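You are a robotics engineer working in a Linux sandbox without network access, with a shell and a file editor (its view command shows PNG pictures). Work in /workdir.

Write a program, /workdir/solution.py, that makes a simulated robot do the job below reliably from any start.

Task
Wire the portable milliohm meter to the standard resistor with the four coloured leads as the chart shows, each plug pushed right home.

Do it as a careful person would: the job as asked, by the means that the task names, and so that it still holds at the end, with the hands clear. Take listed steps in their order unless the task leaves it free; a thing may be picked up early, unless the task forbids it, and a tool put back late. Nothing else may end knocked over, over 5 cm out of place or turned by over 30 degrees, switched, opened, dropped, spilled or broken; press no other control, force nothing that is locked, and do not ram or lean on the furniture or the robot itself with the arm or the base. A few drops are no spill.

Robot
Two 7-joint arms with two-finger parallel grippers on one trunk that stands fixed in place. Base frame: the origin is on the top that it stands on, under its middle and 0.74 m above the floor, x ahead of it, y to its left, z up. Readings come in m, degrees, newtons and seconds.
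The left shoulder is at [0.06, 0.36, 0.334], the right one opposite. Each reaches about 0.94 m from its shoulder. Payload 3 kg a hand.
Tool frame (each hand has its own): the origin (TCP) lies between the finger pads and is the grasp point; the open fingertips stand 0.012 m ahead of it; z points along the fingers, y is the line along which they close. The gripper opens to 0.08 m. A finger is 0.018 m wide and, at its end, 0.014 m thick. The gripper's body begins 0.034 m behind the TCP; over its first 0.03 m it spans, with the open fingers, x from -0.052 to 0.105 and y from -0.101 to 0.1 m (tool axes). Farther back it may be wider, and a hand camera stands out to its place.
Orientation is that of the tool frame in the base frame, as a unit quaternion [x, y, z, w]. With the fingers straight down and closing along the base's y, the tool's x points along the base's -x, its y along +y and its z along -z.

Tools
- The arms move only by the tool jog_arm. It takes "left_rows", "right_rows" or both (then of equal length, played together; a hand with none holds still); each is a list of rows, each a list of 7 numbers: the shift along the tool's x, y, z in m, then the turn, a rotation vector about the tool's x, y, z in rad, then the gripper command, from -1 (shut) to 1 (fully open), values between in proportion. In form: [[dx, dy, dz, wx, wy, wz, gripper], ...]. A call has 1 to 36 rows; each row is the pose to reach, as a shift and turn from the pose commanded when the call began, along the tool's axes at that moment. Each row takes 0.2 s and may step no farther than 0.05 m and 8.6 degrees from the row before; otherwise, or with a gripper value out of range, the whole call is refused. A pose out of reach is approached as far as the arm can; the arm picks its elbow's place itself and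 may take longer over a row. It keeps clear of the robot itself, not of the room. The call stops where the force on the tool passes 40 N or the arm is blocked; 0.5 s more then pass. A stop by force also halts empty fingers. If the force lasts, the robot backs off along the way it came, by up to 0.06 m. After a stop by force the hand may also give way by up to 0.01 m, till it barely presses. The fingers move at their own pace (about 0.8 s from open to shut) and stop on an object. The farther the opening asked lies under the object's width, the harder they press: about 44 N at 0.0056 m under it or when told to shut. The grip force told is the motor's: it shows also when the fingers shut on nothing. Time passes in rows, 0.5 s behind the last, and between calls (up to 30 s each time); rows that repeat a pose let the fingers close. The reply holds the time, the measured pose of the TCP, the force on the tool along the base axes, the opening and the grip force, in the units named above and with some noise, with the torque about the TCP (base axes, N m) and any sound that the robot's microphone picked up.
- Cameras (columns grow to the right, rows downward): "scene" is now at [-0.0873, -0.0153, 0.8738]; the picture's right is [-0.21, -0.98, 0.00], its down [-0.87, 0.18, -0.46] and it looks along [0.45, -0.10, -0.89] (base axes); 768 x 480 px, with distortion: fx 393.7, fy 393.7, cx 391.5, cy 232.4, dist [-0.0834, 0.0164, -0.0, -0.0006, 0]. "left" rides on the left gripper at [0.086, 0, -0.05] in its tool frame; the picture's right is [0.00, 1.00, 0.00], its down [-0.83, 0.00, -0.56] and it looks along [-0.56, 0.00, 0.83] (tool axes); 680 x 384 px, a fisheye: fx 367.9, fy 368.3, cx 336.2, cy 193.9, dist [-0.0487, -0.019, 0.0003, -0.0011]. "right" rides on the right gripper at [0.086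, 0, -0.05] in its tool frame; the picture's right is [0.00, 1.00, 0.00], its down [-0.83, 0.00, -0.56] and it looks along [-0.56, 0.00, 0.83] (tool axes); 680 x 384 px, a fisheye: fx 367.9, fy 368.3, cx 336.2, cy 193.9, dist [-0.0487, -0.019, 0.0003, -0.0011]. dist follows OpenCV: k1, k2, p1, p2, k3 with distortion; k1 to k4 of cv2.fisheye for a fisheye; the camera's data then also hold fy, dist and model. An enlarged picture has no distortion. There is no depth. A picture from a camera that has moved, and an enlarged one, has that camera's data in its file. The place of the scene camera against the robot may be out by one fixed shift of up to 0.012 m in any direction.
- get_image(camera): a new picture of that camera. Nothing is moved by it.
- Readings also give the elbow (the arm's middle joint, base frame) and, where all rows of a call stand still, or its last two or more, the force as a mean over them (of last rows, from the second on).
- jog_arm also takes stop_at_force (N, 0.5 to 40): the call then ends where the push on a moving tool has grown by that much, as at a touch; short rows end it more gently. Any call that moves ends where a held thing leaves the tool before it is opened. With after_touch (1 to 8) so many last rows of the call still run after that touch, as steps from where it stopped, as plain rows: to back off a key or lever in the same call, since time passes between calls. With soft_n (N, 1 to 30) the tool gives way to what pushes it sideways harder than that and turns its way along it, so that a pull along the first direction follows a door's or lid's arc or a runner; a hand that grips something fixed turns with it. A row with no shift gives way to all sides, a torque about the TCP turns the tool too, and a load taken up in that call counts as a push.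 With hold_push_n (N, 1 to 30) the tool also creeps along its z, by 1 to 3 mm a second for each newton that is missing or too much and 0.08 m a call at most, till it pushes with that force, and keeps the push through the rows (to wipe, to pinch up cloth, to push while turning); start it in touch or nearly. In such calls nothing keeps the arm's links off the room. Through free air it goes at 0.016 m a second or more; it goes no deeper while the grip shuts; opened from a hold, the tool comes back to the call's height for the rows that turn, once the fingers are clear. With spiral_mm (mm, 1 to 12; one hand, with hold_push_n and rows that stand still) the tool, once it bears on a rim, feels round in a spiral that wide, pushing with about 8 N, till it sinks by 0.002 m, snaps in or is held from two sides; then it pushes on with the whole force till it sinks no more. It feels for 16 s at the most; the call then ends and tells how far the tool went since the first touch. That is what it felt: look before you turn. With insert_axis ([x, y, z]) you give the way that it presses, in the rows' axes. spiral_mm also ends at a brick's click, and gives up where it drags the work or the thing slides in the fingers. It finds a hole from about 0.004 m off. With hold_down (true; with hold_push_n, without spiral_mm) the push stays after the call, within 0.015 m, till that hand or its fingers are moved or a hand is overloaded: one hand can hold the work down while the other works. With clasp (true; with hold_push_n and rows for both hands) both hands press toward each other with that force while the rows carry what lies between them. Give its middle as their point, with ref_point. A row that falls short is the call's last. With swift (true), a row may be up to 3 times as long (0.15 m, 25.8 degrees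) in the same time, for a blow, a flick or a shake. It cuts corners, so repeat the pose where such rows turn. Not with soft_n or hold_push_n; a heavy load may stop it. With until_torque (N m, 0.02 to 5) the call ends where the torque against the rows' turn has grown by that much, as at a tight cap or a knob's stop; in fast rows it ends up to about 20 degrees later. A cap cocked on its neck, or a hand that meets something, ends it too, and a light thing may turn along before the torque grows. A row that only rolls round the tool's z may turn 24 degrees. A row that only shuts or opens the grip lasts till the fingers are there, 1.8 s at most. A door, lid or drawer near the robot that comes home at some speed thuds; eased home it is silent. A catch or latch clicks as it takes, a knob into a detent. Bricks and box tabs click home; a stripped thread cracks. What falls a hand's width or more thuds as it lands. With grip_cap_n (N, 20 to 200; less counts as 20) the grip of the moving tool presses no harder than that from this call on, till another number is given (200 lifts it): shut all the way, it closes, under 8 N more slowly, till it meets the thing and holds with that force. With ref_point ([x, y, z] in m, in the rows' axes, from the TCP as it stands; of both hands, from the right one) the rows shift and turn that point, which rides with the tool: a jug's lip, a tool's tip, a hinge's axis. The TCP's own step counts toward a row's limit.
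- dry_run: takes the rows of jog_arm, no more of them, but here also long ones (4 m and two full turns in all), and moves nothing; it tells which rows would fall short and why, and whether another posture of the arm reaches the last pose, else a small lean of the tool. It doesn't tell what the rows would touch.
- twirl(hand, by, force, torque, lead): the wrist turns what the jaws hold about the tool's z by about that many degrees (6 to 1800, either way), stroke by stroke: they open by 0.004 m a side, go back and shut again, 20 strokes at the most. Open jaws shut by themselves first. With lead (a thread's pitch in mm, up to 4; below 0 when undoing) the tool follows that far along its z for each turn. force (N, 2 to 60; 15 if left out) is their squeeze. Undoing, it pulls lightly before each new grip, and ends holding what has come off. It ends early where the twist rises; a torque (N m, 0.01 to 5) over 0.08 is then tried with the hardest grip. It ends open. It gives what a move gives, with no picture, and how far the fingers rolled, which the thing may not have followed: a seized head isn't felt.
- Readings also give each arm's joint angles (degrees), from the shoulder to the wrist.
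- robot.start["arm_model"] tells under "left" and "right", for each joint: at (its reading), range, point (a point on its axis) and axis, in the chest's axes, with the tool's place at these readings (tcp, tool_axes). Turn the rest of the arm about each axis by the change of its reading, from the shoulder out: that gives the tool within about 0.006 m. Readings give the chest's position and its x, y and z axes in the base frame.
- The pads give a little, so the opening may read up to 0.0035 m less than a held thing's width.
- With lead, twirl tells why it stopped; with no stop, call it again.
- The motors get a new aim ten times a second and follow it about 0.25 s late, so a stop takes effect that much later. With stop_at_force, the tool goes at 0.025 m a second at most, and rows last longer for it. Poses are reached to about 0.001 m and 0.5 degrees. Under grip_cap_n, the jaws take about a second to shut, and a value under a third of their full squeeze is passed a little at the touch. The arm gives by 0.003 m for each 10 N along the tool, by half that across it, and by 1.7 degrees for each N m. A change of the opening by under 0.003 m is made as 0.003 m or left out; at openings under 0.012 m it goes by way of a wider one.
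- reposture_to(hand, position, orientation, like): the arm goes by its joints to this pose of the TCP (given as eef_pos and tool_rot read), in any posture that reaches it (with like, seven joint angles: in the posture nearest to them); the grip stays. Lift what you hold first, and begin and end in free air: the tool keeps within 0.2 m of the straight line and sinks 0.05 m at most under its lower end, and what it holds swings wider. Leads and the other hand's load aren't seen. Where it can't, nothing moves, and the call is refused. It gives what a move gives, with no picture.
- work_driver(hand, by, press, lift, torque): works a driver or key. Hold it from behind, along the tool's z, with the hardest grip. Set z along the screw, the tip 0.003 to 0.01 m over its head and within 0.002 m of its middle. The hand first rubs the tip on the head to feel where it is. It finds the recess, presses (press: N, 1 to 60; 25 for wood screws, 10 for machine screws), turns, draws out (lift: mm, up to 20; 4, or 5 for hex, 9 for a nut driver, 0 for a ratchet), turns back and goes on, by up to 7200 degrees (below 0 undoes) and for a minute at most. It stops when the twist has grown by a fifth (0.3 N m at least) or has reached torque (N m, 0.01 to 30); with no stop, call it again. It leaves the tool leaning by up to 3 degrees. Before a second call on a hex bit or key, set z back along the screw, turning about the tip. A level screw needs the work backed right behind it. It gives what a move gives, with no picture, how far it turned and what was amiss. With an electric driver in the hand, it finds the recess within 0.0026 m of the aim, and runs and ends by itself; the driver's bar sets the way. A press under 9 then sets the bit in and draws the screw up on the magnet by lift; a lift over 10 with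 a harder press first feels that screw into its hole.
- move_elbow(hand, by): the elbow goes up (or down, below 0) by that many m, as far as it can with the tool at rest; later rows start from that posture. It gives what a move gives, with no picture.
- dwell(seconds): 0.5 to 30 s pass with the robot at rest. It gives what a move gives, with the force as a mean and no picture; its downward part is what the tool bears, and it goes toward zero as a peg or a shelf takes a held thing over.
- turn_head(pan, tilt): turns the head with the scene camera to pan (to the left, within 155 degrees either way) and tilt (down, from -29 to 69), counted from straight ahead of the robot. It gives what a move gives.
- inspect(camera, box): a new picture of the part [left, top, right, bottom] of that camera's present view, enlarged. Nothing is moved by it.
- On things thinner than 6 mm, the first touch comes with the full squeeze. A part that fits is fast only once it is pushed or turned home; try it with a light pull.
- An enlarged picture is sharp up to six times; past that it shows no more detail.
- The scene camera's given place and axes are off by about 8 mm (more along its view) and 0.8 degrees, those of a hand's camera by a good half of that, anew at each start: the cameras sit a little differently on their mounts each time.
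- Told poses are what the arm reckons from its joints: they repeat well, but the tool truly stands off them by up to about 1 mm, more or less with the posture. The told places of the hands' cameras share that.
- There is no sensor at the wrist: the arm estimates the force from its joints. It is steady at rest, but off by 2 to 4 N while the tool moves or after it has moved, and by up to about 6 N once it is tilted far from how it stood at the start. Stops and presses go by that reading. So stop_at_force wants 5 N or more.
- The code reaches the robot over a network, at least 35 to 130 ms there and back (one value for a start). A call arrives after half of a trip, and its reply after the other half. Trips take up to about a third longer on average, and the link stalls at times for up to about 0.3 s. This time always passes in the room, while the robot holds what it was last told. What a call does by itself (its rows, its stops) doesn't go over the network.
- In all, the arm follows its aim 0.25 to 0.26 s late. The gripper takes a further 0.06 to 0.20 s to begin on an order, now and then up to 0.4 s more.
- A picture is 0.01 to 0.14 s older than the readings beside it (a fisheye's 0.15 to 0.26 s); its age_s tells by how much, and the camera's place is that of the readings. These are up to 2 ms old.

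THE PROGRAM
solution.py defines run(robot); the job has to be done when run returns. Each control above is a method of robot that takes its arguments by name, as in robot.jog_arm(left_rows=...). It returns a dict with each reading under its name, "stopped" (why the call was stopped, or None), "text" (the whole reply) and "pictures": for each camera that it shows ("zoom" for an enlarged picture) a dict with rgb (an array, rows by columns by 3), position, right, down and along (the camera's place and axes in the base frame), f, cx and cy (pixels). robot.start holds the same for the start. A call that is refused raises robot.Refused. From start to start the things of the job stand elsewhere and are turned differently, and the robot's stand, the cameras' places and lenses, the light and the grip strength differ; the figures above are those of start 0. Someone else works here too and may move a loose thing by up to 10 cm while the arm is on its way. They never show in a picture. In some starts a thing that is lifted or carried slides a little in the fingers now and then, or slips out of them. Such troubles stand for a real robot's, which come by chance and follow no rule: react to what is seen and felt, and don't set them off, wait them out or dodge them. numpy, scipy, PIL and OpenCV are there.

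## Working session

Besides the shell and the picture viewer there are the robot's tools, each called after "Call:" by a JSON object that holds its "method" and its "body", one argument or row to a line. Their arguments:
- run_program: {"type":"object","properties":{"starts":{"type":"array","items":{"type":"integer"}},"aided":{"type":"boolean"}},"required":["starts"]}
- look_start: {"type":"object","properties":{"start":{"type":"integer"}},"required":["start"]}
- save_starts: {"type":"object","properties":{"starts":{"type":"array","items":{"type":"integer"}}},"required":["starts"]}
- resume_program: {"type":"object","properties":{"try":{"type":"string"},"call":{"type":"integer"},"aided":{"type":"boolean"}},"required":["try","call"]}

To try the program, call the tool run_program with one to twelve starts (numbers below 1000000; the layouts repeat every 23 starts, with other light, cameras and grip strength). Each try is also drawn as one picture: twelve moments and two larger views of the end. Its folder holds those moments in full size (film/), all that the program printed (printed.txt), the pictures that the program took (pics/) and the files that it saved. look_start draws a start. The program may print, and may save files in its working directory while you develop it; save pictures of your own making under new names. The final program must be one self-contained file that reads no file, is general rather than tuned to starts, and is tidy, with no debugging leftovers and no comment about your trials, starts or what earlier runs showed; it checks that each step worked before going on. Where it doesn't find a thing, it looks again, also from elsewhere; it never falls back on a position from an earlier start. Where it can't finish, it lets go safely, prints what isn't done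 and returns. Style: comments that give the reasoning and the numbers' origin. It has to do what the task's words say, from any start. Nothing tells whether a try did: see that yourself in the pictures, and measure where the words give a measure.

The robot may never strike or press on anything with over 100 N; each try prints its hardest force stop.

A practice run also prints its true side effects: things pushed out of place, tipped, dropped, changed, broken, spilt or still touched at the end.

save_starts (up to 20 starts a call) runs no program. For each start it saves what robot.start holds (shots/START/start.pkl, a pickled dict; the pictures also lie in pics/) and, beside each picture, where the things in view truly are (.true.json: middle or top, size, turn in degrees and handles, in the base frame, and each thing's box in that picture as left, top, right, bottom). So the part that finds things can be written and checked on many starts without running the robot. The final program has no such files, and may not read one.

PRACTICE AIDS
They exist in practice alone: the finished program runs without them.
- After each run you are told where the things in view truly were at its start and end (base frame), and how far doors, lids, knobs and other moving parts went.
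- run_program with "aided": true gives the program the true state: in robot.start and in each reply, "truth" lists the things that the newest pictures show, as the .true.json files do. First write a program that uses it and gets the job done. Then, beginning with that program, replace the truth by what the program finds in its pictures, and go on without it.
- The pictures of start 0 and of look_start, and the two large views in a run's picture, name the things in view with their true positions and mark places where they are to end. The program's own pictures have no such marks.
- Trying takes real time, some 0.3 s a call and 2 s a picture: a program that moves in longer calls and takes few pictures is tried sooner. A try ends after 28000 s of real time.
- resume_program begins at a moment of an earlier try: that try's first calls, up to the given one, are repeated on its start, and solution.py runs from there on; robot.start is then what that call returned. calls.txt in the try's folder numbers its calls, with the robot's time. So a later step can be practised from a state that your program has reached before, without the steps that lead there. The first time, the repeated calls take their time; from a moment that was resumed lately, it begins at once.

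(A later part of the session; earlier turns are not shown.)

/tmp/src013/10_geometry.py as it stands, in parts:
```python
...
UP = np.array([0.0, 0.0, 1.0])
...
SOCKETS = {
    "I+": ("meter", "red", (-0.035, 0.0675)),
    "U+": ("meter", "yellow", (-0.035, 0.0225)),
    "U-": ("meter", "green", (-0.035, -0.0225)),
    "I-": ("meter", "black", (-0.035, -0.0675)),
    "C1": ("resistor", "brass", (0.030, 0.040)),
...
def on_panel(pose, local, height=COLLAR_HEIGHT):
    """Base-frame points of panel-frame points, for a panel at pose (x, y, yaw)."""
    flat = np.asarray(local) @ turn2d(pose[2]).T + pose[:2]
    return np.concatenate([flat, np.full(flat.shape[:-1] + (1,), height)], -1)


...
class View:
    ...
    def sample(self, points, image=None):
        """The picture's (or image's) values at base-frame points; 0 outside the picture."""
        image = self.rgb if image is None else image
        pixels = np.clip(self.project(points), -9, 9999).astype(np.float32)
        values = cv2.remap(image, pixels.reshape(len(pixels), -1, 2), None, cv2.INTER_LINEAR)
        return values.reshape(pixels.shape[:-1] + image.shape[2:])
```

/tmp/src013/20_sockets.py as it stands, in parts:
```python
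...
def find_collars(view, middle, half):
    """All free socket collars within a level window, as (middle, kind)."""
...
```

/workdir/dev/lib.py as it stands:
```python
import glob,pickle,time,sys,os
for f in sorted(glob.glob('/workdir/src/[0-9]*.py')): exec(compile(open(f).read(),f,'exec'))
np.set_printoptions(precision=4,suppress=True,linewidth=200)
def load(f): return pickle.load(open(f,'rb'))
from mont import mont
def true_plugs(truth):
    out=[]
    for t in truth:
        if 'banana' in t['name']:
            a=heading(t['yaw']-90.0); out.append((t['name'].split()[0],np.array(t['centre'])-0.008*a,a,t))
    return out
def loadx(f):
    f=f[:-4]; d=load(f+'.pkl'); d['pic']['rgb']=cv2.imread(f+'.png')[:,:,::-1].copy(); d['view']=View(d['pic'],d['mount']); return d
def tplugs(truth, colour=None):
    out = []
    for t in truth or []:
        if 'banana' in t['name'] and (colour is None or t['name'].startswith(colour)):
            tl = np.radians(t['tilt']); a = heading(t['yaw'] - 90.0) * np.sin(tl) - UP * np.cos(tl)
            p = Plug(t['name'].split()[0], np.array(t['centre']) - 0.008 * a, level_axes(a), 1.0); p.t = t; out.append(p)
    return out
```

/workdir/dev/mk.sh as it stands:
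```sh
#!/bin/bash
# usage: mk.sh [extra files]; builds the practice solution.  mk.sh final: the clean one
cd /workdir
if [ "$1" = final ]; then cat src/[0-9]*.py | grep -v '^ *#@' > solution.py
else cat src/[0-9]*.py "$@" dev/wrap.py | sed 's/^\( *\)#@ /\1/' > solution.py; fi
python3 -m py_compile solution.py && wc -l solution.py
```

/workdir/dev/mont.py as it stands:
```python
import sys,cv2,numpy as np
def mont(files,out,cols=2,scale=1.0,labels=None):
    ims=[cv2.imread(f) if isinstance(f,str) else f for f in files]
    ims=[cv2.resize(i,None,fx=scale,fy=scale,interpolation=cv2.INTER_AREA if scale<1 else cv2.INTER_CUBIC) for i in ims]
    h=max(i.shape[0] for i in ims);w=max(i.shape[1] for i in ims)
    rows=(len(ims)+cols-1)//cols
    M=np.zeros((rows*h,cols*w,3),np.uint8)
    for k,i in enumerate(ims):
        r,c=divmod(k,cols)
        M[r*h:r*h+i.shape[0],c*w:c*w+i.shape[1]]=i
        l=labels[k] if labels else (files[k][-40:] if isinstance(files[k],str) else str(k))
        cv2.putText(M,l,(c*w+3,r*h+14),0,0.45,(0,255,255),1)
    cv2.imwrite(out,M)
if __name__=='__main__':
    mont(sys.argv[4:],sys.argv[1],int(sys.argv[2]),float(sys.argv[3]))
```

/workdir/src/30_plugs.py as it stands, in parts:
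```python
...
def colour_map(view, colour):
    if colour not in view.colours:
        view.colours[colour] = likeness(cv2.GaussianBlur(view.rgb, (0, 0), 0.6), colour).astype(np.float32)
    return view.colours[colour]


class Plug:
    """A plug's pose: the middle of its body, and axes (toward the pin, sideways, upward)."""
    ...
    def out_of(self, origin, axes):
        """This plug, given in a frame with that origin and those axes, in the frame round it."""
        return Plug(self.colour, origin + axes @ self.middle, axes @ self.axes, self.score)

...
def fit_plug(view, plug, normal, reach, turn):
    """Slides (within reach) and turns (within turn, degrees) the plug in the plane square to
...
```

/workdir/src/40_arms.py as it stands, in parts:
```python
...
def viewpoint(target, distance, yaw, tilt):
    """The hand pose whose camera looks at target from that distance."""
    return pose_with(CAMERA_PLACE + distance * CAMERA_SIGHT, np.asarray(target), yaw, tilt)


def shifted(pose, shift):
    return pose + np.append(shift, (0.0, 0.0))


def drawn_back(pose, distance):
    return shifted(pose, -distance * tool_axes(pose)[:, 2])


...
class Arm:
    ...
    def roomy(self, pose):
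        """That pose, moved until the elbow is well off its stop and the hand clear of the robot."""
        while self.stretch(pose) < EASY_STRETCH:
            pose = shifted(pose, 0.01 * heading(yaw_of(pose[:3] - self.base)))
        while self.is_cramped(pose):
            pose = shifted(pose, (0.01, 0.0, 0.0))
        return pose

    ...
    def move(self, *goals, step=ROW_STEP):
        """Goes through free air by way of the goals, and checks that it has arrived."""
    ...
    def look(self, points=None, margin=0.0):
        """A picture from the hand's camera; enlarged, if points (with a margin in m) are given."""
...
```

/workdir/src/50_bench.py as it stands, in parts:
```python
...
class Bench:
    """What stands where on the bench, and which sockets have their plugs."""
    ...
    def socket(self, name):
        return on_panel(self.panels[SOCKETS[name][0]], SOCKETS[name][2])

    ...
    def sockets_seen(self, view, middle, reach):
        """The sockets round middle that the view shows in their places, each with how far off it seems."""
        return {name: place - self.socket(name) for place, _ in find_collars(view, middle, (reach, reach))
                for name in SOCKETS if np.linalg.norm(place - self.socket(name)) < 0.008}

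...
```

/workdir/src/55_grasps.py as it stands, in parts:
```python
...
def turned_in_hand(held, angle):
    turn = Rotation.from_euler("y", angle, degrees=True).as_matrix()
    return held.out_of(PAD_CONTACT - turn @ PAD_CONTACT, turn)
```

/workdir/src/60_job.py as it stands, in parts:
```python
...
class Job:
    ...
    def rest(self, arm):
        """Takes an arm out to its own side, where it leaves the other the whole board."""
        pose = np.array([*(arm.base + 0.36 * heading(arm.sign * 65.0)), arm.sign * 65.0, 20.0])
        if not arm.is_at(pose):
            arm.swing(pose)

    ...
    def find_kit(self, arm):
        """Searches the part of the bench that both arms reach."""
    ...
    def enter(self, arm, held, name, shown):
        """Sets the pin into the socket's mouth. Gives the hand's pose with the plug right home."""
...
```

```bash
cd /workdir/dev && cat > aimlib.py <<'E'
from lib import *
import re
def aims(pattern):
    rows=[]
    for run in sorted(glob.glob(pattern)):
        pics=[]
        for l in open(run+'/printed.txt'):
            if l.startswith('====='): _,colour,name,side=l.split(); k=0
            if 'take_aim/insp' in l: pics.append(run+'/'+l.split()[-1]+'.png')
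            if l.startswith('SEEN'): rows.append(dict(run=run,colour=colour,name=name,side=side,pics=pics[-3:],seen=l.strip(),k=k,left=None))
            if l.startswith('LEFT'): rows[-1]['left']=np.array(l[6:-2].split(),float); k+=1
    return rows
def hand(d,side):
    st=d['state']; return np.array(st[side+'_eef_pos']),Rotation.from_quat(st[side+'_tool_rot']).as_matrix()
def nominal(colour):
    th=np.radians(40); ax=np.array([np.sin(th),0,np.cos(th)]); return Plug(colour,[0.0007,0,0.0165],np.column_stack([ax,[0,-1,0],np.cross(ax,[0,-1,0])]))
def true_socket(truth,name):
    for t in truth:
        if t['name']==('portable milliohm meter' if SOCKETS[name][0]=='meter' else 'standard resistor'):
            return on_panel(np.array([*t['centre'][:2],t['yaw']+90]),SOCKETS[name][2])
E
cat > t22.py <<'E'
from aimlib import *
rows=[r for p in sys.argv[1:] for r in aims(p) if r['k']==0 and r['left'] is not None]
for r in rows:
    o,a,w=(loadx(f) for f in r['pics']); P,A=hand(w,r['side']); b=Bench(w['bench']['panels']); s=b.socket(r['name'])
    own=b.sockets_seen(o['view'],s,0.03); across=b.sockets_seen(a['view'],s,0.13); v=w['view']
    ref=min(across,key=lambda n:np.linalg.norm(b.socket(n)-s),default=None)
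    if ref: v.origin-=across[ref]
    f=fit_plug(v,turned_in_hand(nominal(r['colour']),5).out_of(P,A),A[:,1],0.008,25.0)
    T=min(tplugs(w['truth'],r['colour']),key=lambda q:np.linalg.norm(q.middle-P)); ts=true_socket(w['truth']+a['truth']+o['truth'],r['name'])
    lat=A[:,1]*np.sign(A[1,1]); fwd=np.cross(lat,UP)
    s2=s+(own.get(r['name'],np.zeros(3))@lat)*lat
    c=f.middle+0.008*f.axis
    e=(np.array(T.t['centre'])-ts)-(c-s2)
    r.update(ex=e@fwd*1e3,ey=e@lat*1e3,ez=e[2]*1e3,ref=ref,lean=np.degrees(np.arcsin(f.axis@fwd)),tilt=T.t['tilt'])
    print(r['run'][8:],'%-6s'%r['colour'],r['name'],ref,'ok  ' if r['left'][2]<13 else 'MISS','e %5.1f %5.1f %5.1f'%(r['ex'],r['ey'],r['ez']),'lean %.1f / %d'%(r['lean'],r['tilt']),'model',((s-ts)*1e3).round(1)[:2],'acr',ref and (across[ref]*1e3).round(1)[:2],'own',(own.get(r['name'],np.zeros(3))*1e3).round(1)[:2],r['left'],flush=True)
pickle.dump(rows,open('/tmp/aim.pkl','wb'))
E=np.array([(r['ex'],r['ey'],r['ez']) for r in rows]); print(E.mean(0),E.std(0))
E
time python3 t22.py '../runs/022*'
```

```text
022_start1 yellow U+ U+ ok   e  -0.3   0.7  -0.6 lean -0.2 / 0 model [ 0.8 -0.4] acr [ 0.9 -4. ] own [-0.7  0.8] [ 0.2 -0.5 10.2]
022_start1 yellow P1 P1 ok   e  -0.3  -0.8   0.2 lean 2.2 / 3 model [ 0.6 -0.9] acr [ 0.7 -4.4] own [0.1 0.9] [-0.   0.2 10.7]
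022_start1 green  P2 P2 ok   e  -0.1  -0.5  -1.2 lean 0.8 / 1 model [ 0.6 -0.9] acr [-0.7  3.6] own [ 1.  -0.3] [ 0.6  0.4 10.4]
022_start1 green  U- U- ok   e   0.7  -0.4  -0.4 lean 3.5 / 4 model [ 0.7 -0.4] acr [-0.1  4.4] own [ 0.9 -0.6] [ 0.3  0.1 10.1]
022_start1 black  C2 C2 ok   e   0.2  -0.4  -0.4 lean 0.3 / 1 model [ 0.6 -0.9] acr [-1.2  3.9] own [0.7 0.1] [0.1 0.4 9.3]
022_start1 black  I- I- ok   e   0.5  -0.5  -0.7 lean 4.4 / 4 model [ 0.7 -0.4] acr [-0.1  3.7] own [ 0.8 -0.7] [ 0.   0.4 10.9]
022_start1 red    I+ I+ ok   e  -0.3  -0.2  -0.2 lean 3.8 / 4 model [ 0.9 -0.4] acr [ 1.3 -3.7] own [-0.1  0.4] [-0.2 -0.1 11.1]
022_start1 red    C1 None ok   e  -0.8   0.2   2.1 lean 4.4 / 5 model [-0.4 -0.9] acr None own [0.9 0.8] [-0.1 -0.  10. ]
022_start11 yellow U+ U+ MISS e  -0.1  -0.4  -0.4 lean 0.6 / 1 model [-0.7 -0.1] acr [ 1.2 -0.6] own [ 0.7 -0.6] [-0.2  0.5 15.1]
022_start11 yellow P1 P1 MISS e   0.2  -0.6  -0.2 lean -9.4 / 9 model [-0.7 -0. ] acr [ 1.1 -0.4] own [ 0.4 -0.8] [-0.2 -0.2 14.9]
022_start11 green  P2 P2 ok   e  -0.2  -1.8  -0.5 lean 0.7 / 1 model [-0.8 -0. ] acr [0.8 2.1] own [-0.7 -1. ] [-0.6  0.4 10.9]
022_start11 green  U- U+ ok   e  -0.1  -1.6  -0.1 lean -1.4 / 1 model [-0.4  0.3] acr [0.6 2.4] own [-0.6 -1.5] [-0.1  0.5 10.5]
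022_start11 black  C2 C2 ok   e   0.3  -0.9   0.0 lean 2.3 / 3 model [-0.8 -0.1] acr [0.5 1.8] own [-0.1 -1.1] [-0.4  0.7 10.3]
022_start11 red    I+ I+ ok   e   0.0  -1.0  -0.8 lean 0.8 / 1 model [-0.5  0.3] acr [ 1.5 -0.9] own [ 0.7 -1.5] [-0.2  0.5 11.6]
022_start11 red    C1 None ok   e  -1.8  -1.2  -0.2 lean 16.6 / 17 model [-1.7 -0.1] acr None own [ 0.7 -0.8] [ 1.5  0.5 11. ]
022_start12 yellow U+ U+ ok   e   0.1   0.3   1.0 lean 0.0 / 1 model [ 1.6 -2.7] acr [-0.7  0.2] own [-2.3  2. ] [-0.4 -0.1 10.1]
022_start12 yellow P1 P1 ok   e  -0.2  -0.6   0.3 lean -0.2 / 1 model [-0.2 -0.2] acr [ 1.2 -2.7] own [-1.3 -0.8] [-0.3 -0.2 11.2]
022_start12 green  P2 P2 MISS e   0.5  -1.8  -0.4 lean 1.2 / 1 model [-0.6 -0.2] acr [ 1.2 -1.4] own [ 0.3 -1.1] [-0.2  0.7 14.3]
022_start12 green  U- U+ MISS e   0.3  -1.8  -0.4 lean 1.4 / 1 model [1.2 0.4] acr [-1.4 -1.3] own [-1.1 -2.2] [ 0.7  1.2 14.9]
022_start12 black  C2 C2 ok   e   0.6  -1.4   0.3 lean 0.2 / 0 model [-0.6 -0.5] acr [ 1.2 -0.5] own [ 2.7 -0.7] [-0.8  0.9 11.3]
022_start12 black  I- C1 MISS e   2.0  -1.3   0.5 lean 1.7 / 2 model [1.  0.4] acr [ 0.5 -2.1] own [-1.2 -1.7] [-0.1 -0.3 15.7]
022_start12 black  I- C1 MISS e   1.6  -1.7  -0.1 lean 0.5 / 1 model [1.  0.4] acr [ 0.6 -1.9] own [-1.4 -1.9] [ 0.2 -0.  15.8]
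022_start12 red    I+ I+ ok   e   0.3  -0.7   1.5 lean 0.2 / 1 model [ 1.4 -3.6] acr [0.5 1.7] own [-1.4  2.5] [-0.3  0.4 10. ]
022_start12 red    C1 None ok   e  -1.5  -1.3   0.9 lean 2.5 / 3 model [-1.2 -0.5] acr None own [-0.5 -0.6] [0.4 0.5 9.6]
022_start14 yellow U+ U+ ok   e   0.0  -0.6  -0.3 lean 0.1 / 1 model [-0.1 -0. ] acr [ 0.3 -0.7] own [-1.  -1.3] [-0.2  0.  10.6]
022_start14 yellow P1 P1 ok   e   0.7  -0.8  -0.5 lean -0.0 / 1 model [-0.3 -0.4] acr [ 0.9 -0.2] own [-0.9 -0.9] [-0.6  0.3  9.5]
022_start14 green  P2 P2 ok   e   0.3   0.2  -0.5 lean 0.4 / 0 model [-1.3  0.6] acr [0.6 0.5] own [ 1.5 -1. ] [-0.6  0.1 10.9]
022_start14 green  U- I- ok   e   0.7  -0.7  -0.4 lean 3.6 / 4 model [-1.1  1. ] acr [-0.  2.] own [ 1.4 -1.5] [-0.4  0.6 11.3]
022_start14 black  C2 C2 ok   e   0.4   0.4   0.1 lean 0.8 / 1 model [-1.3  0.5] acr [0.3 0.7] own [0. 0.] [ 0.2 -0.5 10. ]
022_start14 black  I- C1 ok   e  -0.5  -0.9   0.1 lean 0.9 / 1 model [-1.2  1. ] acr [-0.2  2. ] own [ 2.  -1.3] [ 0.8  0.5 10.9]
022_start14 red    I+ I+ ok   e  -0.5  -0.9  -1.1 lean -1.4 / 2 model [-2. -0.] acr [ 2.  -1.1] own [ 0.7 -2. ] [-0.5  0.4 10.8]
022_start14 red    C1 None MISS e  -2.3  -0.2  -0.7 lean 4.2 / 4 model [-2.3  0.5] acr None own [ 0.2 -1.2] [ 1.5 -0.  15. ]
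022_start15 yellow U+ U+ MISS e   0.4  -0.1  -1.4 lean 2.5 / 3 model [2.5 1.1] acr [-2.1 -2.1] own [-3.3 -2.5] [-0.1 -1.  16.3]
022_start15 yellow P1 P1 ok   e  -0.3  -0.1  -0.0 lean 0.8 / 1 model [-0.2 -0.6] acr [ 1.  -0.6] own [-0.9 -0.4] [-0.5  0.2  9.9]
022_start15 green  P2 P2 ok   e   0.2   0.5   0.1 lean 3.0 / 3 model [-1.5  0.4] acr [0.4 1. ] own [-0.1  0.4] [-0.4 -0.  10.5]
022_start15 green  U- I- ok   e   0.3  -1.4  -0.1 lean 0.5 / 1 model [1.2 1.1] acr [-2.1  3.2] own [-2.5 -1.8] [-0.2  0.6  9.7]
022_start15 black  C2 C2 ok   e   0.4   0.2  -1.1 lean 0.6 / 1 model [-0.  -0.1] acr [-0.9  1.6] own [-0.7  0.5] [-0.6  0.  11. ]
022_start15 black  I- C1 ok   e  -0.5  -1.2   0.0 lean 4.8 / 5 model [-0.2  0.1] acr [-1.5  1.8] own [-0.9 -0.5] [ 0.3  0.6 10.6]
022_start15 red    I+ I+ ok   e   0.2  -0.2  -0.5 lean 0.4 / 1 model [0.9 0.1] acr [ 0.1 -0.9] own [-0.9 -1. ] [-0.3  0.4 11.2]
022_start15 red    C1 None ok   e  -0.2  -0.9   0.2 lean 0.8 / 1 model [-0.3 -1.1] acr None own [-0.8 -0.6] [ 0.7  0.2 10.5]
022_start16 yellow U+ U+ MISS e   0.6  -0.8  -0.9 lean -0.1 / 1 model [0.1 0.5] acr [ 0.3 -0.2] own [-1.8 -1.9] [ 0.4  0.3 15.9]
022_start16 yellow P1 P1 MISS e   0.3  -1.8  -0.7 lean 0.6 / 1 model [0.4 0.5] acr [ 0.5 -0.8] own [-2.3 -2.5] [-0.2  0.6 14.8]
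022_start16 yellow P1 P1 ok   e   0.7  -1.2  -0.2 lean 0.6 / 1 model [0.4 0.5] acr [ 0.4 -0.1] own [-1.7 -1.8] [-0.4  0.5 10. ]
022_start16 green  P2 P2 ok   e   0.7   0.1   0.7 lean 1.0 / 1 model [0.3 0.5] acr [0.9 0.8] own [ 0.1 -0.4] [-0.6  0.1  9.1]
022_start16 green  U- I- ok   e  -0.6  -0.1  -1.2 lean -8.5 / 8 model [-0.4 -3.8] acr [1.4 6.4] own [0.2 3.7] [-0.4  0.1 10.5]
022_start16 black  C2 C2 ok   e   0.3  -1.0   0.7 lean 0.4 / 0 model [-0.7  0.5] acr [1.2 0.2] own [ 1.2 -1. ] [ 0.2  0.3 10.1]
022_start16 black  I- C1 MISS e  -0.0   0.6   0.3 lean 0.4 / 0 model [-0.6  2.3] acr [1.4 1.1] own [ 0.8 -1.5] [-0.6  0.2 13.8]
022_start16 red    I+ None ok   e   0.2  -1.1  -1.1 lean 1.0 / 1 model [ 1.3 -1.7] acr None own [-2.8  0.4] [-0.4  0.6  9.6]
022_start16 red    C1 None ok   e  -2.5  -0.3  -1.3 lean 1.3 / 1 model [-1.6  1.5] acr None own [-1.3 -2.2] [ 1.3 -0.2 11.5]
022_start18 yellow U+ U+ ok   e  -0.3   0.8  -0.0 lean 0.5 / 1 model [-0.5  0.4] acr [ 0.7 -1. ] own [1.4 0.5] [ 0.  -0.3  9.8]
022_start18 yellow P1 P1 ok   e  -0.0   0.4   0.0 lean 5.0 / 5 model [-0.2 -0.4] acr [0.9 0.3] own [2.  1.6] [-0.1 -0.2 11.1]
022_start18 green  P2 P2 ok   e  -0.5   0.2  -1.2 lean 0.3 / 0 model [-0.1 -0.4] acr [-1.5  2.5] own [-1.7  0.7] [ 0.4 -0.1 10.6]
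022_start18 green  U- U+ MISS e   0.5   0.6  -0.8 lean -2.0 / 2 model [-0.4  0.4] acr [-1.2  2.3] own [-0.7  0.2] [ 0.2 -0.2 14.8]
022_start18 red    I+ I+ ok   e  -0.7   0.1  -0.3 lean 0.8 / 1 model [0.5 1.9] acr [-0.5 -2.1] own [ 0.  -0.9] [ 0.1 -0.3 10.7]
022_start18 red    C1 C1 ok   e  -0.4  -0.4  -0.2 lean 0.5 / 1 model [1.2 1.3] acr [-1.1 -1.1] own [ 1.4 -1.3] [-0.1  0.4 10.3]
022_start19 yellow U+ U+ ok   e   0.0   0.2  -0.8 lean 0.6 / 1 model [0.3 0.3] acr [ 1.9 -1.8] own [-1.6 -0.4] [-0.2 -0.4 10.8]
022_start19 yellow P1 P1 ok   e  -0.1   0.2  -1.0 lean 0.3 / 0 model [0.3 0.6] acr [ 1.4 -4.3] own [-2.4 -0.8] [-0.4 -0.5 11.8]
022_start19 green  P2 P2 ok   e   0.8  -0.3   0.3 lean 0.4 / 0 model [0.2 0.6] acr [-0.1 -0.5] own [ 2.1 -1.7] [-0.1  0.6 10.6]
022_start19 green  U- U- ok   e  -0.0  -1.0  -0.4 lean 1.2 / 1 model [0.3 0.3] acr [-0.3 -0.2] own [ 1.7 -1.3] [ 0.1  0.6 10.7]
022_start19 red    I+ I+ MISS e   0.2   0.6  -0.8 lean 0.3 / 0 model [0.2 0.3] acr [ 2.8 -1.6] own [-1.1 -0.1] [ 0.3 -0.7 15.1]
022_start19 red    C1 C1 ok   e   0.5  -0.1  -1.0 lean 3.4 / 3 model [0.1 1.3] acr [ 1.6 -5.5] own [-2.  -1.3] [-0.2 -0.4 10.3]
022_start20 yellow U+ U+ ok   e  -0.3   0.0  -0.4 lean 4.7 / 5 model [ 0.5 -0.8] acr [ 1.1 -2.1] own [-0.6  0.3] [-0.1  0.  10. ]
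022_start20 yellow P1 P1 ok   e   0.4  -0.6   0.8 lean 4.3 / 5 model [ 0.4 -0.9] acr [ 1.2 -1.6] own [-0.1  0.6] [-0.7 -0.3 10.5]
022_start20 green  P2 C2 MISS e   0.6  -1.3  -0.5 lean 0.7 / 1 model [ 0.4 -0.9] acr [-0.7  0.8] own [-0.6 -0.4] [ 0.   0.7 14.8]
022_start20 green  P2 P2 ok   e   0.5  -1.8  -0.8 lean 1.3 / 1 model [ 0.4 -0.9] acr [-0.7  0.7] own [ 0.4 -0.6] [ 0.3  0.8 10.8]
022_start20 green  U- I- MISS e   0.7  -1.4  -1.2 lean 5.0 / 5 model [ 0.5 -0.8] acr [-1.1  0.4] own [-0.6 -0.7] [ 0.4 -0.5 16.8]
022_start20 black  C2 None MISS e   0.8  -1.4  -0.5 lean -0.1 / 0 model [ 0.4 -1. ] acr None own [-0.3 -0.5] [-0.2  0.1 15.1]
022_start20 black  I- C1 MISS e   0.7  -2.1   0.2 lean 5.8 / 6 model [ 0.4 -0.8] acr [-0.4 -0.8] own [-0.5 -0.9] [ 0.8  0.4 14.1]
022_start20 red    I+ I+ ok   e   0.3  -0.4   0.1 lean 0.6 / 1 model [0.6 0.2] acr [ 1.9 -2. ] own [0. 0.] [-0.2 -0.   9.5]
022_start20 red    C1 None ok   e  -1.7   0.5   0.9 lean 0.7 / 1 model [-0.6  0. ] acr None own [0.1 0.1] [ 0.8 -0.1  9.9]
022_start20 red    C1 None ok   e   0.8  -0.1   0.7 lean -11.9 / 12 model [ 2.1 -1.5] acr None own [-2.2  1.8] [-0.7  0.2  9.4]
022_start22 yellow U+ U+ ok   e   0.0  -0.4  -0.8 lean -0.2 / 1 model [0.5 0.5] acr [ 1.2 -1.4] own [-0.3 -0.8] [-0.6 -0.8 11.5]
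022_start22 yellow P1 P1 ok   e   0.2   0.5  -0.6 lean 7.4 / 7 model [0.3 0.5] acr [ 1.  -1.8] own [-0.4 -0.9] [-0.3 -0.  10.1]
022_start22 green  P2 P2 ok   e  -0.1  -0.6   0.1 lean 3.6 / 4 model [0.1 0.5] acr [-0.8  1.7] own [ 0.4 -0.9] [ 0.1  0.2 10.3]
022_start22 black  C2 C2 MISS e  -0.2   0.2   0.0 lean -3.1 / 3 model [0.1 0.3] acr [-0.8  1.7] own [ 1.1 -0.4] [ 0.   0.2 16.3]
022_start22 red    I+ I+ MISS e  -0.2   0.6  -0.9 lean -0.3 / 0 model [2.9 1.9] acr [-0.7 -3.1] own [-2.4 -2. ] [ 0.5  0.2 17.2]
022_start22 red    C1 C1 ok   e   0.5  -0.1  -0.0 lean 0.1 / 1 model [0.3 0.3] acr [ 1.  -1.6] own [-0.1 -0.7] [ 0.1 -0.4 11. ]
022_start5 yellow U+ U+ ok   e   2.4  -0.8  -0.3 lean 1.1 / 5 model [-0.7 -0.5] acr [ 0.4 -0.4] own [-0.2 -0.5] [-0.5  0.5 11. ]
022_start5 yellow P1 P1 MISS e   0.3  -0.8  -0.6 lean 1.0 / 1 model [-0.6 -0.6] acr [ 0.4 -0.3] own [-0.1 -0.5] [ 0.6 -0.1 16.4]
022_start5 green  P2 P2 ok   e   0.8  -0.3  -0.1 lean 2.6 / 2 model [-0.7  0.4] acr [1.5 0.1] own [-0.3 -0.5] [0.1 0.4 9.6]
022_start5 green  U- U- MISS e  -0.4  -1.2  -0.1 lean -0.5 / 1 model [-1.7  0.5] acr [ 2.  -0.3] own [-0.  -0.9] [-0.3  0.2 14.2]
022_start5 black  C2 C2 ok   e   0.9  -0.5  -0.1 lean 0.6 / 1 model [-1.7  0.3] acr [2.7 0.1] own [ 0.5 -0.4] [-0.3  0.3 10.6]
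022_start5 black  I- I- ok   e   0.2   0.1  -0.5 lean 8.1 / 8 model [-2.6  0.5] acr [2.9 0.1] own [ 1.1 -0.2] [-0.2 -0.4  9.4]
022_start5 red    I+ I+ MISS e  -0.3  -0.6  -0.0 lean 6.4 / 6 model [-0.7 -2.2] acr [0.3 1. ] own [-0.1  0.6] [ 0.3  0.2 15. ]
022_start5 red    C1 None MISS e   1.2  -0.8  -0.1 lean 1.0 / 1 model [0.1 0.1] acr None own [-0.7 -0.6] [-0.2  0.4 13.7]
022_start8 yellow U+ U+ MISS e   0.6  -1.3   0.2 lean 0.6 / 1 model [ 1.6 -0.9] acr [-1.  -0.9] own [-1.1 -0.3] [-0.2 -0.2 14.2]
022_start8 yellow P1 P1 MISS e   0.1  -2.0  -0.4 lean 1.0 / 1 model [-0.4 -0.8] acr [1.5 0.4] own [ 0.8 -1.2] [ 0.1 -0.  16. ]
022_start8 green  P2 P2 MISS e   0.0   1.1  -0.4 lean 2.9 / 3 model [-0.3 -0.8] acr [-1.3  1.8] own [-0.2  1.9] [ 0.2 -0.1 16.1]
022_start8 green  U- U+ MISS e   0.7   1.8  -0.6 lean 0.1 / 1 model [-0.   0.7] acr [-0.8  2.1] own [-0.5  1.6] [-0.5 -0.6 15.8]
022_start8 green  U- U+ MISS e   0.6   1.5  -0.2 lean 2.1 / 2 model [-0.   0.7] acr [-0.7  2.1] own [-0.4  0.7] [-0.6 -0.7 14.5]
022_start8 black  C2 C2 MISS e   0.2   1.9   0.1 lean 0.7 / 1 model [0.3 1.6] acr [-2.2 -0.4] own [-1.1  0.2] [ 0.4  0.  15.3]
022_start8 black  I- C1 MISS e   1.7   0.4  -1.2 lean 0.2 / 1 model [1.8 2.4] acr [-1.6  2.2] own [-1.9 -1.2] [ 0.2 -0.  16.1]
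022_start8 red    I+ I+ MISS e   0.1  -1.7  -1.6 lean 0.5 / 0 model [0.4 1.4] acr [ 0.9 -1.7] own [ 0.6 -2.9] [ 0.  -0.2 16.6]
022_start8 red    C1 None ok   e  -1.2  -0.1   0.2 lean 1.0 / 1 model [-1.  -0.4] acr None own [ 1.  -0.8] [1.2 0.1 9.9]
[ 0.1249 -0.4533 -0.2593] [0.7461 0.8304 0.626 ]
real	0m13.925s
user	0m13.569s
sys	0m0.290s
```

```bash
cd /workdir && python3 dev/mont.py /tmp/m.png 3 0.6 $(ls runs/022_start8/x*look_closely.png | head -3) $(ls runs/022_start8/x*push_home.png | head -1) $(ls runs/022_start8/x*calibrate.png | head -2)
```

```text
(no output)
```

View /tmp/m.png

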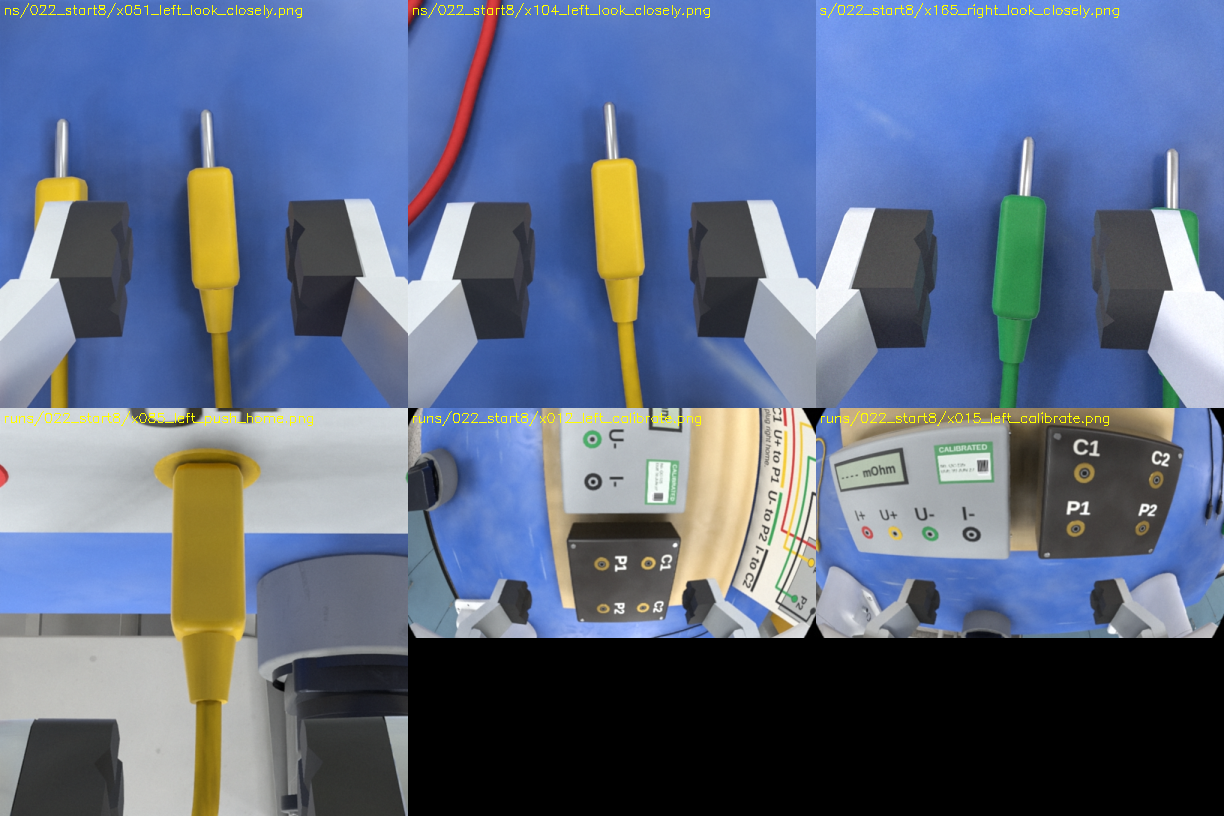

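```bash
cd /workdir/dev && cat > t23.py <<'E'
from aimlib import *
rows=load('/tmp/aim.pkl'); out=[]
for run in sorted(glob.glob(sys.argv[1])):
  for side in ('left','right'):
    ms=[]
    for f in sorted(glob.glob(run+'/x*%s_look_closely.png'%side))[:6]:
        d=loadx(f); P,A=hand(d,side); v=d['view']; w=d['state'][side+'_width']
        ys=np.arange(-0.005,0.005,0.0001); e=[]
        for s in (1,-1):
            L=np.array([[(x,s*(w/2+y),0.003) for y in ys] for x in (-0.002,0,0.002)])
            p=v.sample(P+L@A.T,colour_map(v,'blue')).mean(0)
            e.append(ys[np.argmin(np.gradient(cv2.GaussianBlur(p[None],(0,0),2)[0]))])
        ms.append(((e[0]-e[1])/2*1e3,(e[0]+e[1])/2*1e3))
    ms=np.array(ms); R=[r for r in rows if r['run']==run and r['side']==side]
    ey=[r['ey'] for r in R]
    print(run[8:],side,'mid',ms[:,0].round(1),'half',np.median(ms[:,1]).round(1),'ey',np.round(ey,1))
    out.append((np.median(ms[:,0]),np.mean(ey),np.median(ms[:,1]))); 
    for r in R: r['mid']=np.median(ms[:,0])
out=np.array(out); print(np.corrcoef(out.T),np.polyfit(out[:,0],out[:,1],1))
for k in (1,1.2,1.4): e=np.array([r['ey']+k*r['mid'] for r in rows]); print(k,e.mean(),e.std())
E
python3 t23.py '../runs/022*'
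```

```text
022_start1 left mid [0.5 0.5 1.7 0.7 0.5 0.6] half -1.4 ey [ 0.7 -0.8 -0.2  0.2]
022_start1 right mid [-1.1 -0.1 -1.  -1.4 -0.8 -0.8] half -1.1 ey [-0.5 -0.4 -0.4 -0.5]
022_start11 left mid [ 0.2  0.1  0.3 -0.2  0.1] half -1.2 ey [-0.4 -0.6 -1.  -1.2]
022_start11 right mid [1.1 1.9 1.5 0.5 1.8 0. ] half -1.3 ey [-1.8 -1.6 -0.9]
022_start12 left mid [0.5 1.1 0.4 0.6 1.4] half -1.5 ey [ 0.3 -0.6 -0.7 -1.3]
022_start12 right mid [1.1 0.6 0.1 1.  1.3 0.8] half -1.1 ey [-1.8 -1.8 -1.4 -1.3 -1.7]
022_start14 left mid [0.4 0.2 0.3 0.2 0.4] half -1.2 ey [-0.6 -0.8 -0.9 -0.2]
022_start14 right mid [1.1 0.9 1.1 0.9] half -0.9 ey [ 0.2 -0.7  0.4 -0.9]
022_start15 left mid [-0.4 -0.5 -0.3 -0.8 -0.2] half -1.3 ey [-0.1 -0.1 -0.2 -0.9]
022_start15 right mid [1.1 1.1 0.6 1.1] half -1.1 ey [ 0.5 -1.4  0.2 -1.2]
022_start16 left mid [ 0.9  0.2 -0.2 -0.2  0.5  0.1] half -1.5 ey [-0.8 -1.8 -1.2 -1.1 -0.3]
022_start16 right mid [0.  0.  0.7 0.6 0.8 0.3] half -1.2 ey [ 0.1 -0.1 -1.   0.6]
022_start18 left mid [-0.7 -0.2 -0.7 -0.5 -0.6 -0.4] half -1.1 ey [ 0.8  0.4  0.1 -0.4]
022_start18 right mid [ 0.1  0.7  0.3 -0.1  0.1  0.3] half -1.1 ey [0.2 0.6]
022_start19 left mid [ 0.  -0.5  0.   0.8 -0.4] half -1.5 ey [ 0.2  0.2  0.6 -0.1]
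022_start19 right mid [ 0.   0.   0.   2.8  0.8 -1. ] half -2.8 ey [-0.3 -1. ]
022_start20 left mid [0.5 1.2 0.2 1.  0.9] half -1.2 ey [ 0.  -0.6 -0.4  0.5 -0.1]
022_start20 right mid [ 0.1  0.6 -0.4  0.   0.1] half -1.1 ey [-1.3 -1.8 -1.4 -1.4 -2.1]
022_start22 left mid [ 0.6  0.9 -1.1  0.3  1.3] half -1.1 ey [-0.4  0.5  0.6 -0.1]
022_start22 right mid [-0.2 -1.7 -0.4  0.  -0.6  3.3] half -0.9 ey [-0.6  0.2]
022_start5 left mid [ 0.3  0.4  0.1  0.1 -0.1 -0.2] half -1.4 ey [-0.8 -0.8 -0.6 -0.8]
022_start5 right mid [0.5 0.  0.  0.  0.  0. ] half -5.0 ey [-0.3 -1.2 -0.5  0.1]
022_start8 left mid [0.3 1.  0.7 0.4] half -1.1 ey [-1.3 -2.  -1.7 -0.1]
022_start8 right mid [ 0.1 -0.2 -0.4 -0.3 -0.5] half -1.2 ey [1.1 1.8 1.5 1.9 0.4]
[[ 1.     -0.3238  0.1269]
 [-0.3238  1.      0.0533]
 [ 0.1269  0.0533  1.    ]] [-0.4067 -0.3322]
1 -0.1833308257548829 0.8592978557868683
1.2 -0.12934146405275518 0.9029048120545163
1.4 -0.07535210235062732 0.9562616098205408
```

```bash
cd /workdir/dev && python3 - <<'E'
from lib import *
rows=load('/tmp/enter.pkl')
sel=[r for r in rows if r['run'].endswith(('start4','start13','start21'))][:40:2][:18]
ims=[cv2.imread(r['run']+'/'+r['pics'][0]+'.png') for r in sel]
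mont(ims,'/tmp/m.png',6,0.38,['%s %s %.1f'%(r['name'],'ok' if r['left'][2]<13 else 'MISS',r['ey']*1e3) for r in sel])
E
```

```text
(no output)
```

View /tmp/m.png

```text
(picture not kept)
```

```bash
cd /workdir/dev && cat > /tmp/exp_settle.py <<'E'

def run(robot):
    job = Job(robot)
    arm = job.arms[0]
    for a in job.arms:
        a.move(shifted(a.pose(), max(0.35 - a.pose()[2], 0.0) * UP)); job.rest(a)
    view, bench = job.find_kit(arm)
    job.bench = bench
    middle = bench.middle()
    p3 = np.array([*(middle + (0.06, 0.0, 0.13)), -180.0 * arm.sign, -39.0])
    for pose in (viewpoint(middle, 0.24, -90.0 * arm.sign, 10.0), viewpoint(middle, 0.20, -180.0 * arm.sign, 0.0), p3, drawn_back(p3, 0.04), shifted(p3, (0, 0.03, 0.03))):
        goal = arm.roomy(pose)
        arm.move(goal)
        for k in range(3):
            p = arm.pose()
            v = arm.look()
            s = bench.sockets_seen(v, middle, 0.2) or {n: place - bench.socket(n) for place, _ in find_collars(v, middle, (0.09, 0.22)) for n in SOCKETS if np.linalg.norm(place - bench.socket(n)) < 0.021}
            print('EXP', k, 'pose-goal', ((p - goal) * [1000, 1000, 1000, 1, 1]).round(2), 'cam', (np.array(v.picture['position']) * 1000).round(1), 'age', v.picture['age_s'], len(s), (np.mean(list(s.values()), 0) * 1000).round(2))
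            arm.readings.update(robot.dwell(seconds=0.5))
E
cd /workdir && bash dev/mk.sh /tmp/exp_settle.py
```

```text
1460 solution.py
```

Call:
{"method": "run_program", "body": {
  "starts": [8,12],
  "aided": true
}}

```text
start 8: the program ran to its end; ended at 44 s after 44 calls; force stops 0; side effects: none; picture: runs/023_start8/film.png
truly, at the start (base frame, m): yellow test lead middle [0.322, 0.322, 0.003]; yellow banana plug middle [0.211, 0.43, 0.006], turned -127.0 degrees; yellow banana plug middle [0.187, 0.397, 0.006], turned -127.0 degrees; red test lead middle [0.451, 0.402, 0.003]; red banana plug middle [0.307, 0.416, 0.006], turned -96.0 degrees; red banana plug middle [0.303, 0.376, 0.006], turned -96.0 degrees; black test lead middle [0.427, -0.391, 0.003]; black banana plug middle [0.274, -0.416, 0.006], turned -73.0 degrees; black banana plug middle [0.285, -0.454, 0.006], turned -73.0 degrees; green test lead middle [0.382, -0.478, 0.003]; wiring chart middle [0.639, -0.02, 0.133], turned -90.0 degrees; notebook middle [0.635, 0.405, 0.007], turned 2.0 degrees; tumble drum middle [0.95, -0.371, 0.231], turned to 0.0 degrees (shut 0.0, open 360.0); standard resistor middle [0.317, -0.16, 0.04], turned -90.0 degrees; drum hatch middle [0.948, -0.251, 0.06], turned to 0.0 degrees (shut 0.0, open 110.0); portable milliohm meter middle [0.317, 0.05, 0.04], turned -90.0 degrees
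truly, at the end (base frame, m): yellow test lead middle [0.322, 0.322, 0.003]; yellow banana plug middle [0.211, 0.43, 0.006], turned -127.0 degrees; yellow banana plug middle [0.187, 0.397, 0.006], turned -127.0 degrees; red test lead middle [0.451, 0.402, 0.003]; red banana plug middle [0.307, 0.416, 0.006], turned -96.0 degrees; red banana plug middle [0.303, 0.376, 0.006], turned -96.0 degrees; black test lead middle [0.427, -0.391, 0.003]; black banana plug middle [0.274, -0.416, 0.006], turned -73.0 degrees; black banana plug middle [0.285, -0.454, 0.006], turned -73.0 degrees; green test lead middle [0.382, -0.478, 0.003]; green banana plug middle [0.235, -0.525, 0.006], turned -65.0 degrees; green banana plug middle [0.252, -0.561, 0.006], turned -65.0 degrees; portable milliohm meter middle [0.317, 0.05, 0.04], turned -90.0 degrees; four-wire kit board middle [0.372, -0.04, 0.006], turned -90.0 degrees; standard resistor middle [0.317, -0.16, 0.04], turned -90.0 degrees; wiring chart middle [0.639, -0.02, 0.133], turned -90.0 degrees
truly, parts that move: tumble drum turns from 0 (shut) to 360 (open) degrees: 0 at the start, 0 to 0 on the way, 0 at the end; drum hatch turns from 0 (shut) to 110 (open) degrees: 0 at the start, 0 to 0 on the way, 0 at the end

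start 12: the program ran to its end; ended at 42 s after 44 calls; force stops 0; side effects: none; picture: runs/023_start12/film.png
truly, at the start (base frame, m): yellow test lead middle [0.518, 0.535, 0.003]; yellow banana plug middle [0.37, 0.488, 0.006], turned -65.0 degrees; yellow banana plug middle [0.387, 0.452, 0.006], turned -65.0 degrees; red test lead middle [0.335, 0.287, 0.003]; red banana plug middle [0.205, 0.371, 0.006], turned -115.0 degrees; red banana plug middle [0.188, 0.335, 0.006], turned -115.0 degrees; black test lead middle [0.328, -0.474, 0.003]; black banana plug middle [0.174, -0.456, 0.006], turned -89.0 degrees; black banana plug middle [0.175, -0.496, 0.006], turned -89.0 degrees; green test lead middle [0.315, -0.589, 0.003]; green banana plug middle [0.171, -0.532, 0.006], turned -104.0 degrees; green banana plug middle [0.161, -0.571, 0.006], turned -104.0 degrees; notebook middle [0.635, 0.405, 0.007], turned 2.0 degrees; wiring chart middle [0.639, 0.0, 0.133], turned -90.0 degrees
truly, at the end (base frame, m): yellow test lead middle [0.518, 0.535, 0.003]; yellow banana plug middle [0.37, 0.488, 0.006], turned -65.0 degrees; yellow banana plug middle [0.387, 0.452, 0.006], turned -65.0 degrees; red test lead middle [0.335, 0.287, 0.003]; red banana plug middle [0.205, 0.371, 0.006], turned -115.0 degrees; red banana plug middle [0.188, 0.335, 0.006], turned -115.0 degrees; black test lead middle [0.328, -0.474, 0.003]; black banana plug middle [0.174, -0.456, 0.006], turned -89.0 degrees; black banana plug middle [0.175, -0.496, 0.006], turned -89.0 degrees; green test lead middle [0.315, -0.589, 0.003]; green banana plug middle [0.171, -0.532, 0.006], turned -104.0 degrees; green banana plug middle [0.161, -0.571, 0.006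], turned -104.0 degrees; portable milliohm meter middle [0.317, 0.05, 0.04], turned -90.0 degrees; four-wire kit board middle [0.372, -0.04, 0.006], turned -90.0 degrees; standard resistor middle [0.317, -0.16, 0.04], turned -90.0 degrees; wiring chart middle [0.639, 0.0, 0.133], turned -90.0 degrees
```

```bash
cd /workdir && grep -h EXP runs/023_start*/printed.txt
```

```text
EXP 0 pose-goal [ 0.46  0.45  0.34 -0.11  0.06] cam [304.   40.  288.5] age 0.201 6 [-4.6   0.11  0.  ]
EXP 1 pose-goal [0.46 0.35 0.04 0.05 0.06] cam [303.7  39.8 288.1] age 0.205 6 [-3.32  0.05  0.  ]
EXP 2 pose-goal [0.46 0.35 0.04 0.05 0.06] cam [303.7  39.8 288.2] age 0.21 6 [-3.33 -0.01  0.  ]
EXP 0 pose-goal [ 0.3  -0.02  0.31  0.    0.11] cam [415.7 -58.6 235.3] age 0.226 8 [-5.39  3.27  0.  ]
EXP 1 pose-goal [-0.    0.08  0.41  0.11  0.11] cam [415.5 -58.4 235.3] age 0.22 8 [-5.07  2.97  0.  ]
EXP 2 pose-goal [-0.    0.08  0.41  0.11  0.11] cam [415.5 -58.4 235.3] age 0.214 8 [-5.05  2.94  0.  ]
EXP 0 pose-goal [ 0.16 -0.62  0.4  -0.25 -0.26] cam [462.2 -59.1 183.4] age 0.223 7 [-9.68  4.19  0.  ]
EXP 1 pose-goal [ 0.46 -0.32  0.1  -0.04 -0.26] cam [462.4 -58.7 183.3] age 0.221 4 [-5.52  2.56  0.  ]
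EXP 2 pose-goal [ 0.36 -0.32  0.1  -0.04 -0.26] cam [462.4 -58.7 183.3] age 0.215 4 [-5.61  2.55  0.  ]
EXP 0 pose-goal [-0.52  0.28 -0.39 -0.04 -0.15] cam [487.4 -57.8 214.5] age 0.205 3 [-5.23  3.69  0.  ]
EXP 1 pose-goal [-0.42  0.18 -0.29  0.11 -0.15] cam [487.3 -57.8 214.2] age 0.233 4 [-5.61  3.36  0.  ]
EXP 2 pose-goal [-0.42  0.18 -0.29  0.11 -0.15] cam [487.3 -57.8 214.2] age 0.204 5 [-5.54  3.22  0.  ]
EXP 0 pose-goal [-0.24  0.08 -0.7   0.18  0.35] cam [462.1 -28.3 213.6] age 0.213 3 [-5.68  4.49  0.  ]
EXP 1 pose-goal [-0.14 -0.22 -0.6   0.04  0.35] cam [462.2 -28.6 213.6] age 0.228 5 [-5.61  3.46  0.  ]
EXP 2 pose-goal [-0.14 -0.22 -0.6   0.04  0.35] cam [462.2 -28.6 213.6] age 0.232 5 [-5.65  3.46  0.  ]
EXP 0 pose-goal [ 0.05  0.83 -0.46 -0.23  0.06] cam [297.6  38.6 287.6] age 0.189 6 [0.26 5.96 0.  ]
EXP 1 pose-goal [-0.05  0.93 -0.26  0.02 -0.01] cam [297.2  38.6 287.9] age 0.195 5 [-0.07  6.7   0.  ]
EXP 2 pose-goal [-0.05  0.93 -0.26  0.02 -0.01] cam [297.2  38.6 287.9] age 0.191 5 [-0.06  6.67  0.  ]
EXP 0 pose-goal [ 0.09 -0.14  0.21 -0.   -0.11] cam [409.1 -60.4 234.7] age 0.213 4 [5.46 4.73 0.  ]
EXP 1 pose-goal [-0.01 -0.14  0.21  0.23 -0.11] cam [409.3 -59.9 234.8] age 0.209 2 [6.02 3.56 0.  ]
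EXP 2 pose-goal [-0.01 -0.04  0.21  0.23 -0.11] cam [409.3 -59.8 234.8] age 0.184 2 [5.92 3.72 0.  ]
EXP 0 pose-goal [-0.25 -0.24  0.6  -0.18  0.36] cam [455.7 -60.2 184.5] age 0.202 3 [5.11 4.51 0.  ]
EXP 1 pose-goal [-0.25 -0.14  0.6  -0.18  0.36] cam [455.7 -60.1 184.6] age 0.194 4 [4.38 5.11 0.  ]
EXP 2 pose-goal [-0.25 -0.14  0.6  -0.18  0.36] cam [455.7 -60.1 184.6] age 0.213 4 [4.22 5.18 0.  ]
EXP 0 pose-goal [ 0.68 -0.14 -0.89 -0.22 -0.15] cam [481.4 -60.3 213.5] age 0.194 3 [3.5  5.38 0.  ]
EXP 1 pose-goal [ 0.68  0.06 -0.59 -0.11 -0.15] cam [481.4 -60.1 213.8] age 0.203 3 [3.65 5.6  0.  ]
EXP 2 pose-goal [ 0.68  0.06 -0.49 -0.11 -0.15] cam [481.4 -60.1 213.8] age 0.189 3 [3.76 5.62 0.  ]
EXP 0 pose-goal [-1.25 -0.54 -0.   -0.18 -0.15] cam [454.7 -30.8 213.1] age 0.213 3 [3.31 6.08 0.  ]
EXP 1 pose-goal [-0.75  0.36 -0.1  -0.11 -0.15] cam [455.1 -29.8 213.1] age 0.199 3 [3.73 5.94 0.  ]
EXP 2 pose-goal [-0.75  0.36 -0.1  -0.11 -0.15] cam [455.1 -29.8 213.1] age 0.194 3 [3.59 5.96 0.  ]
```

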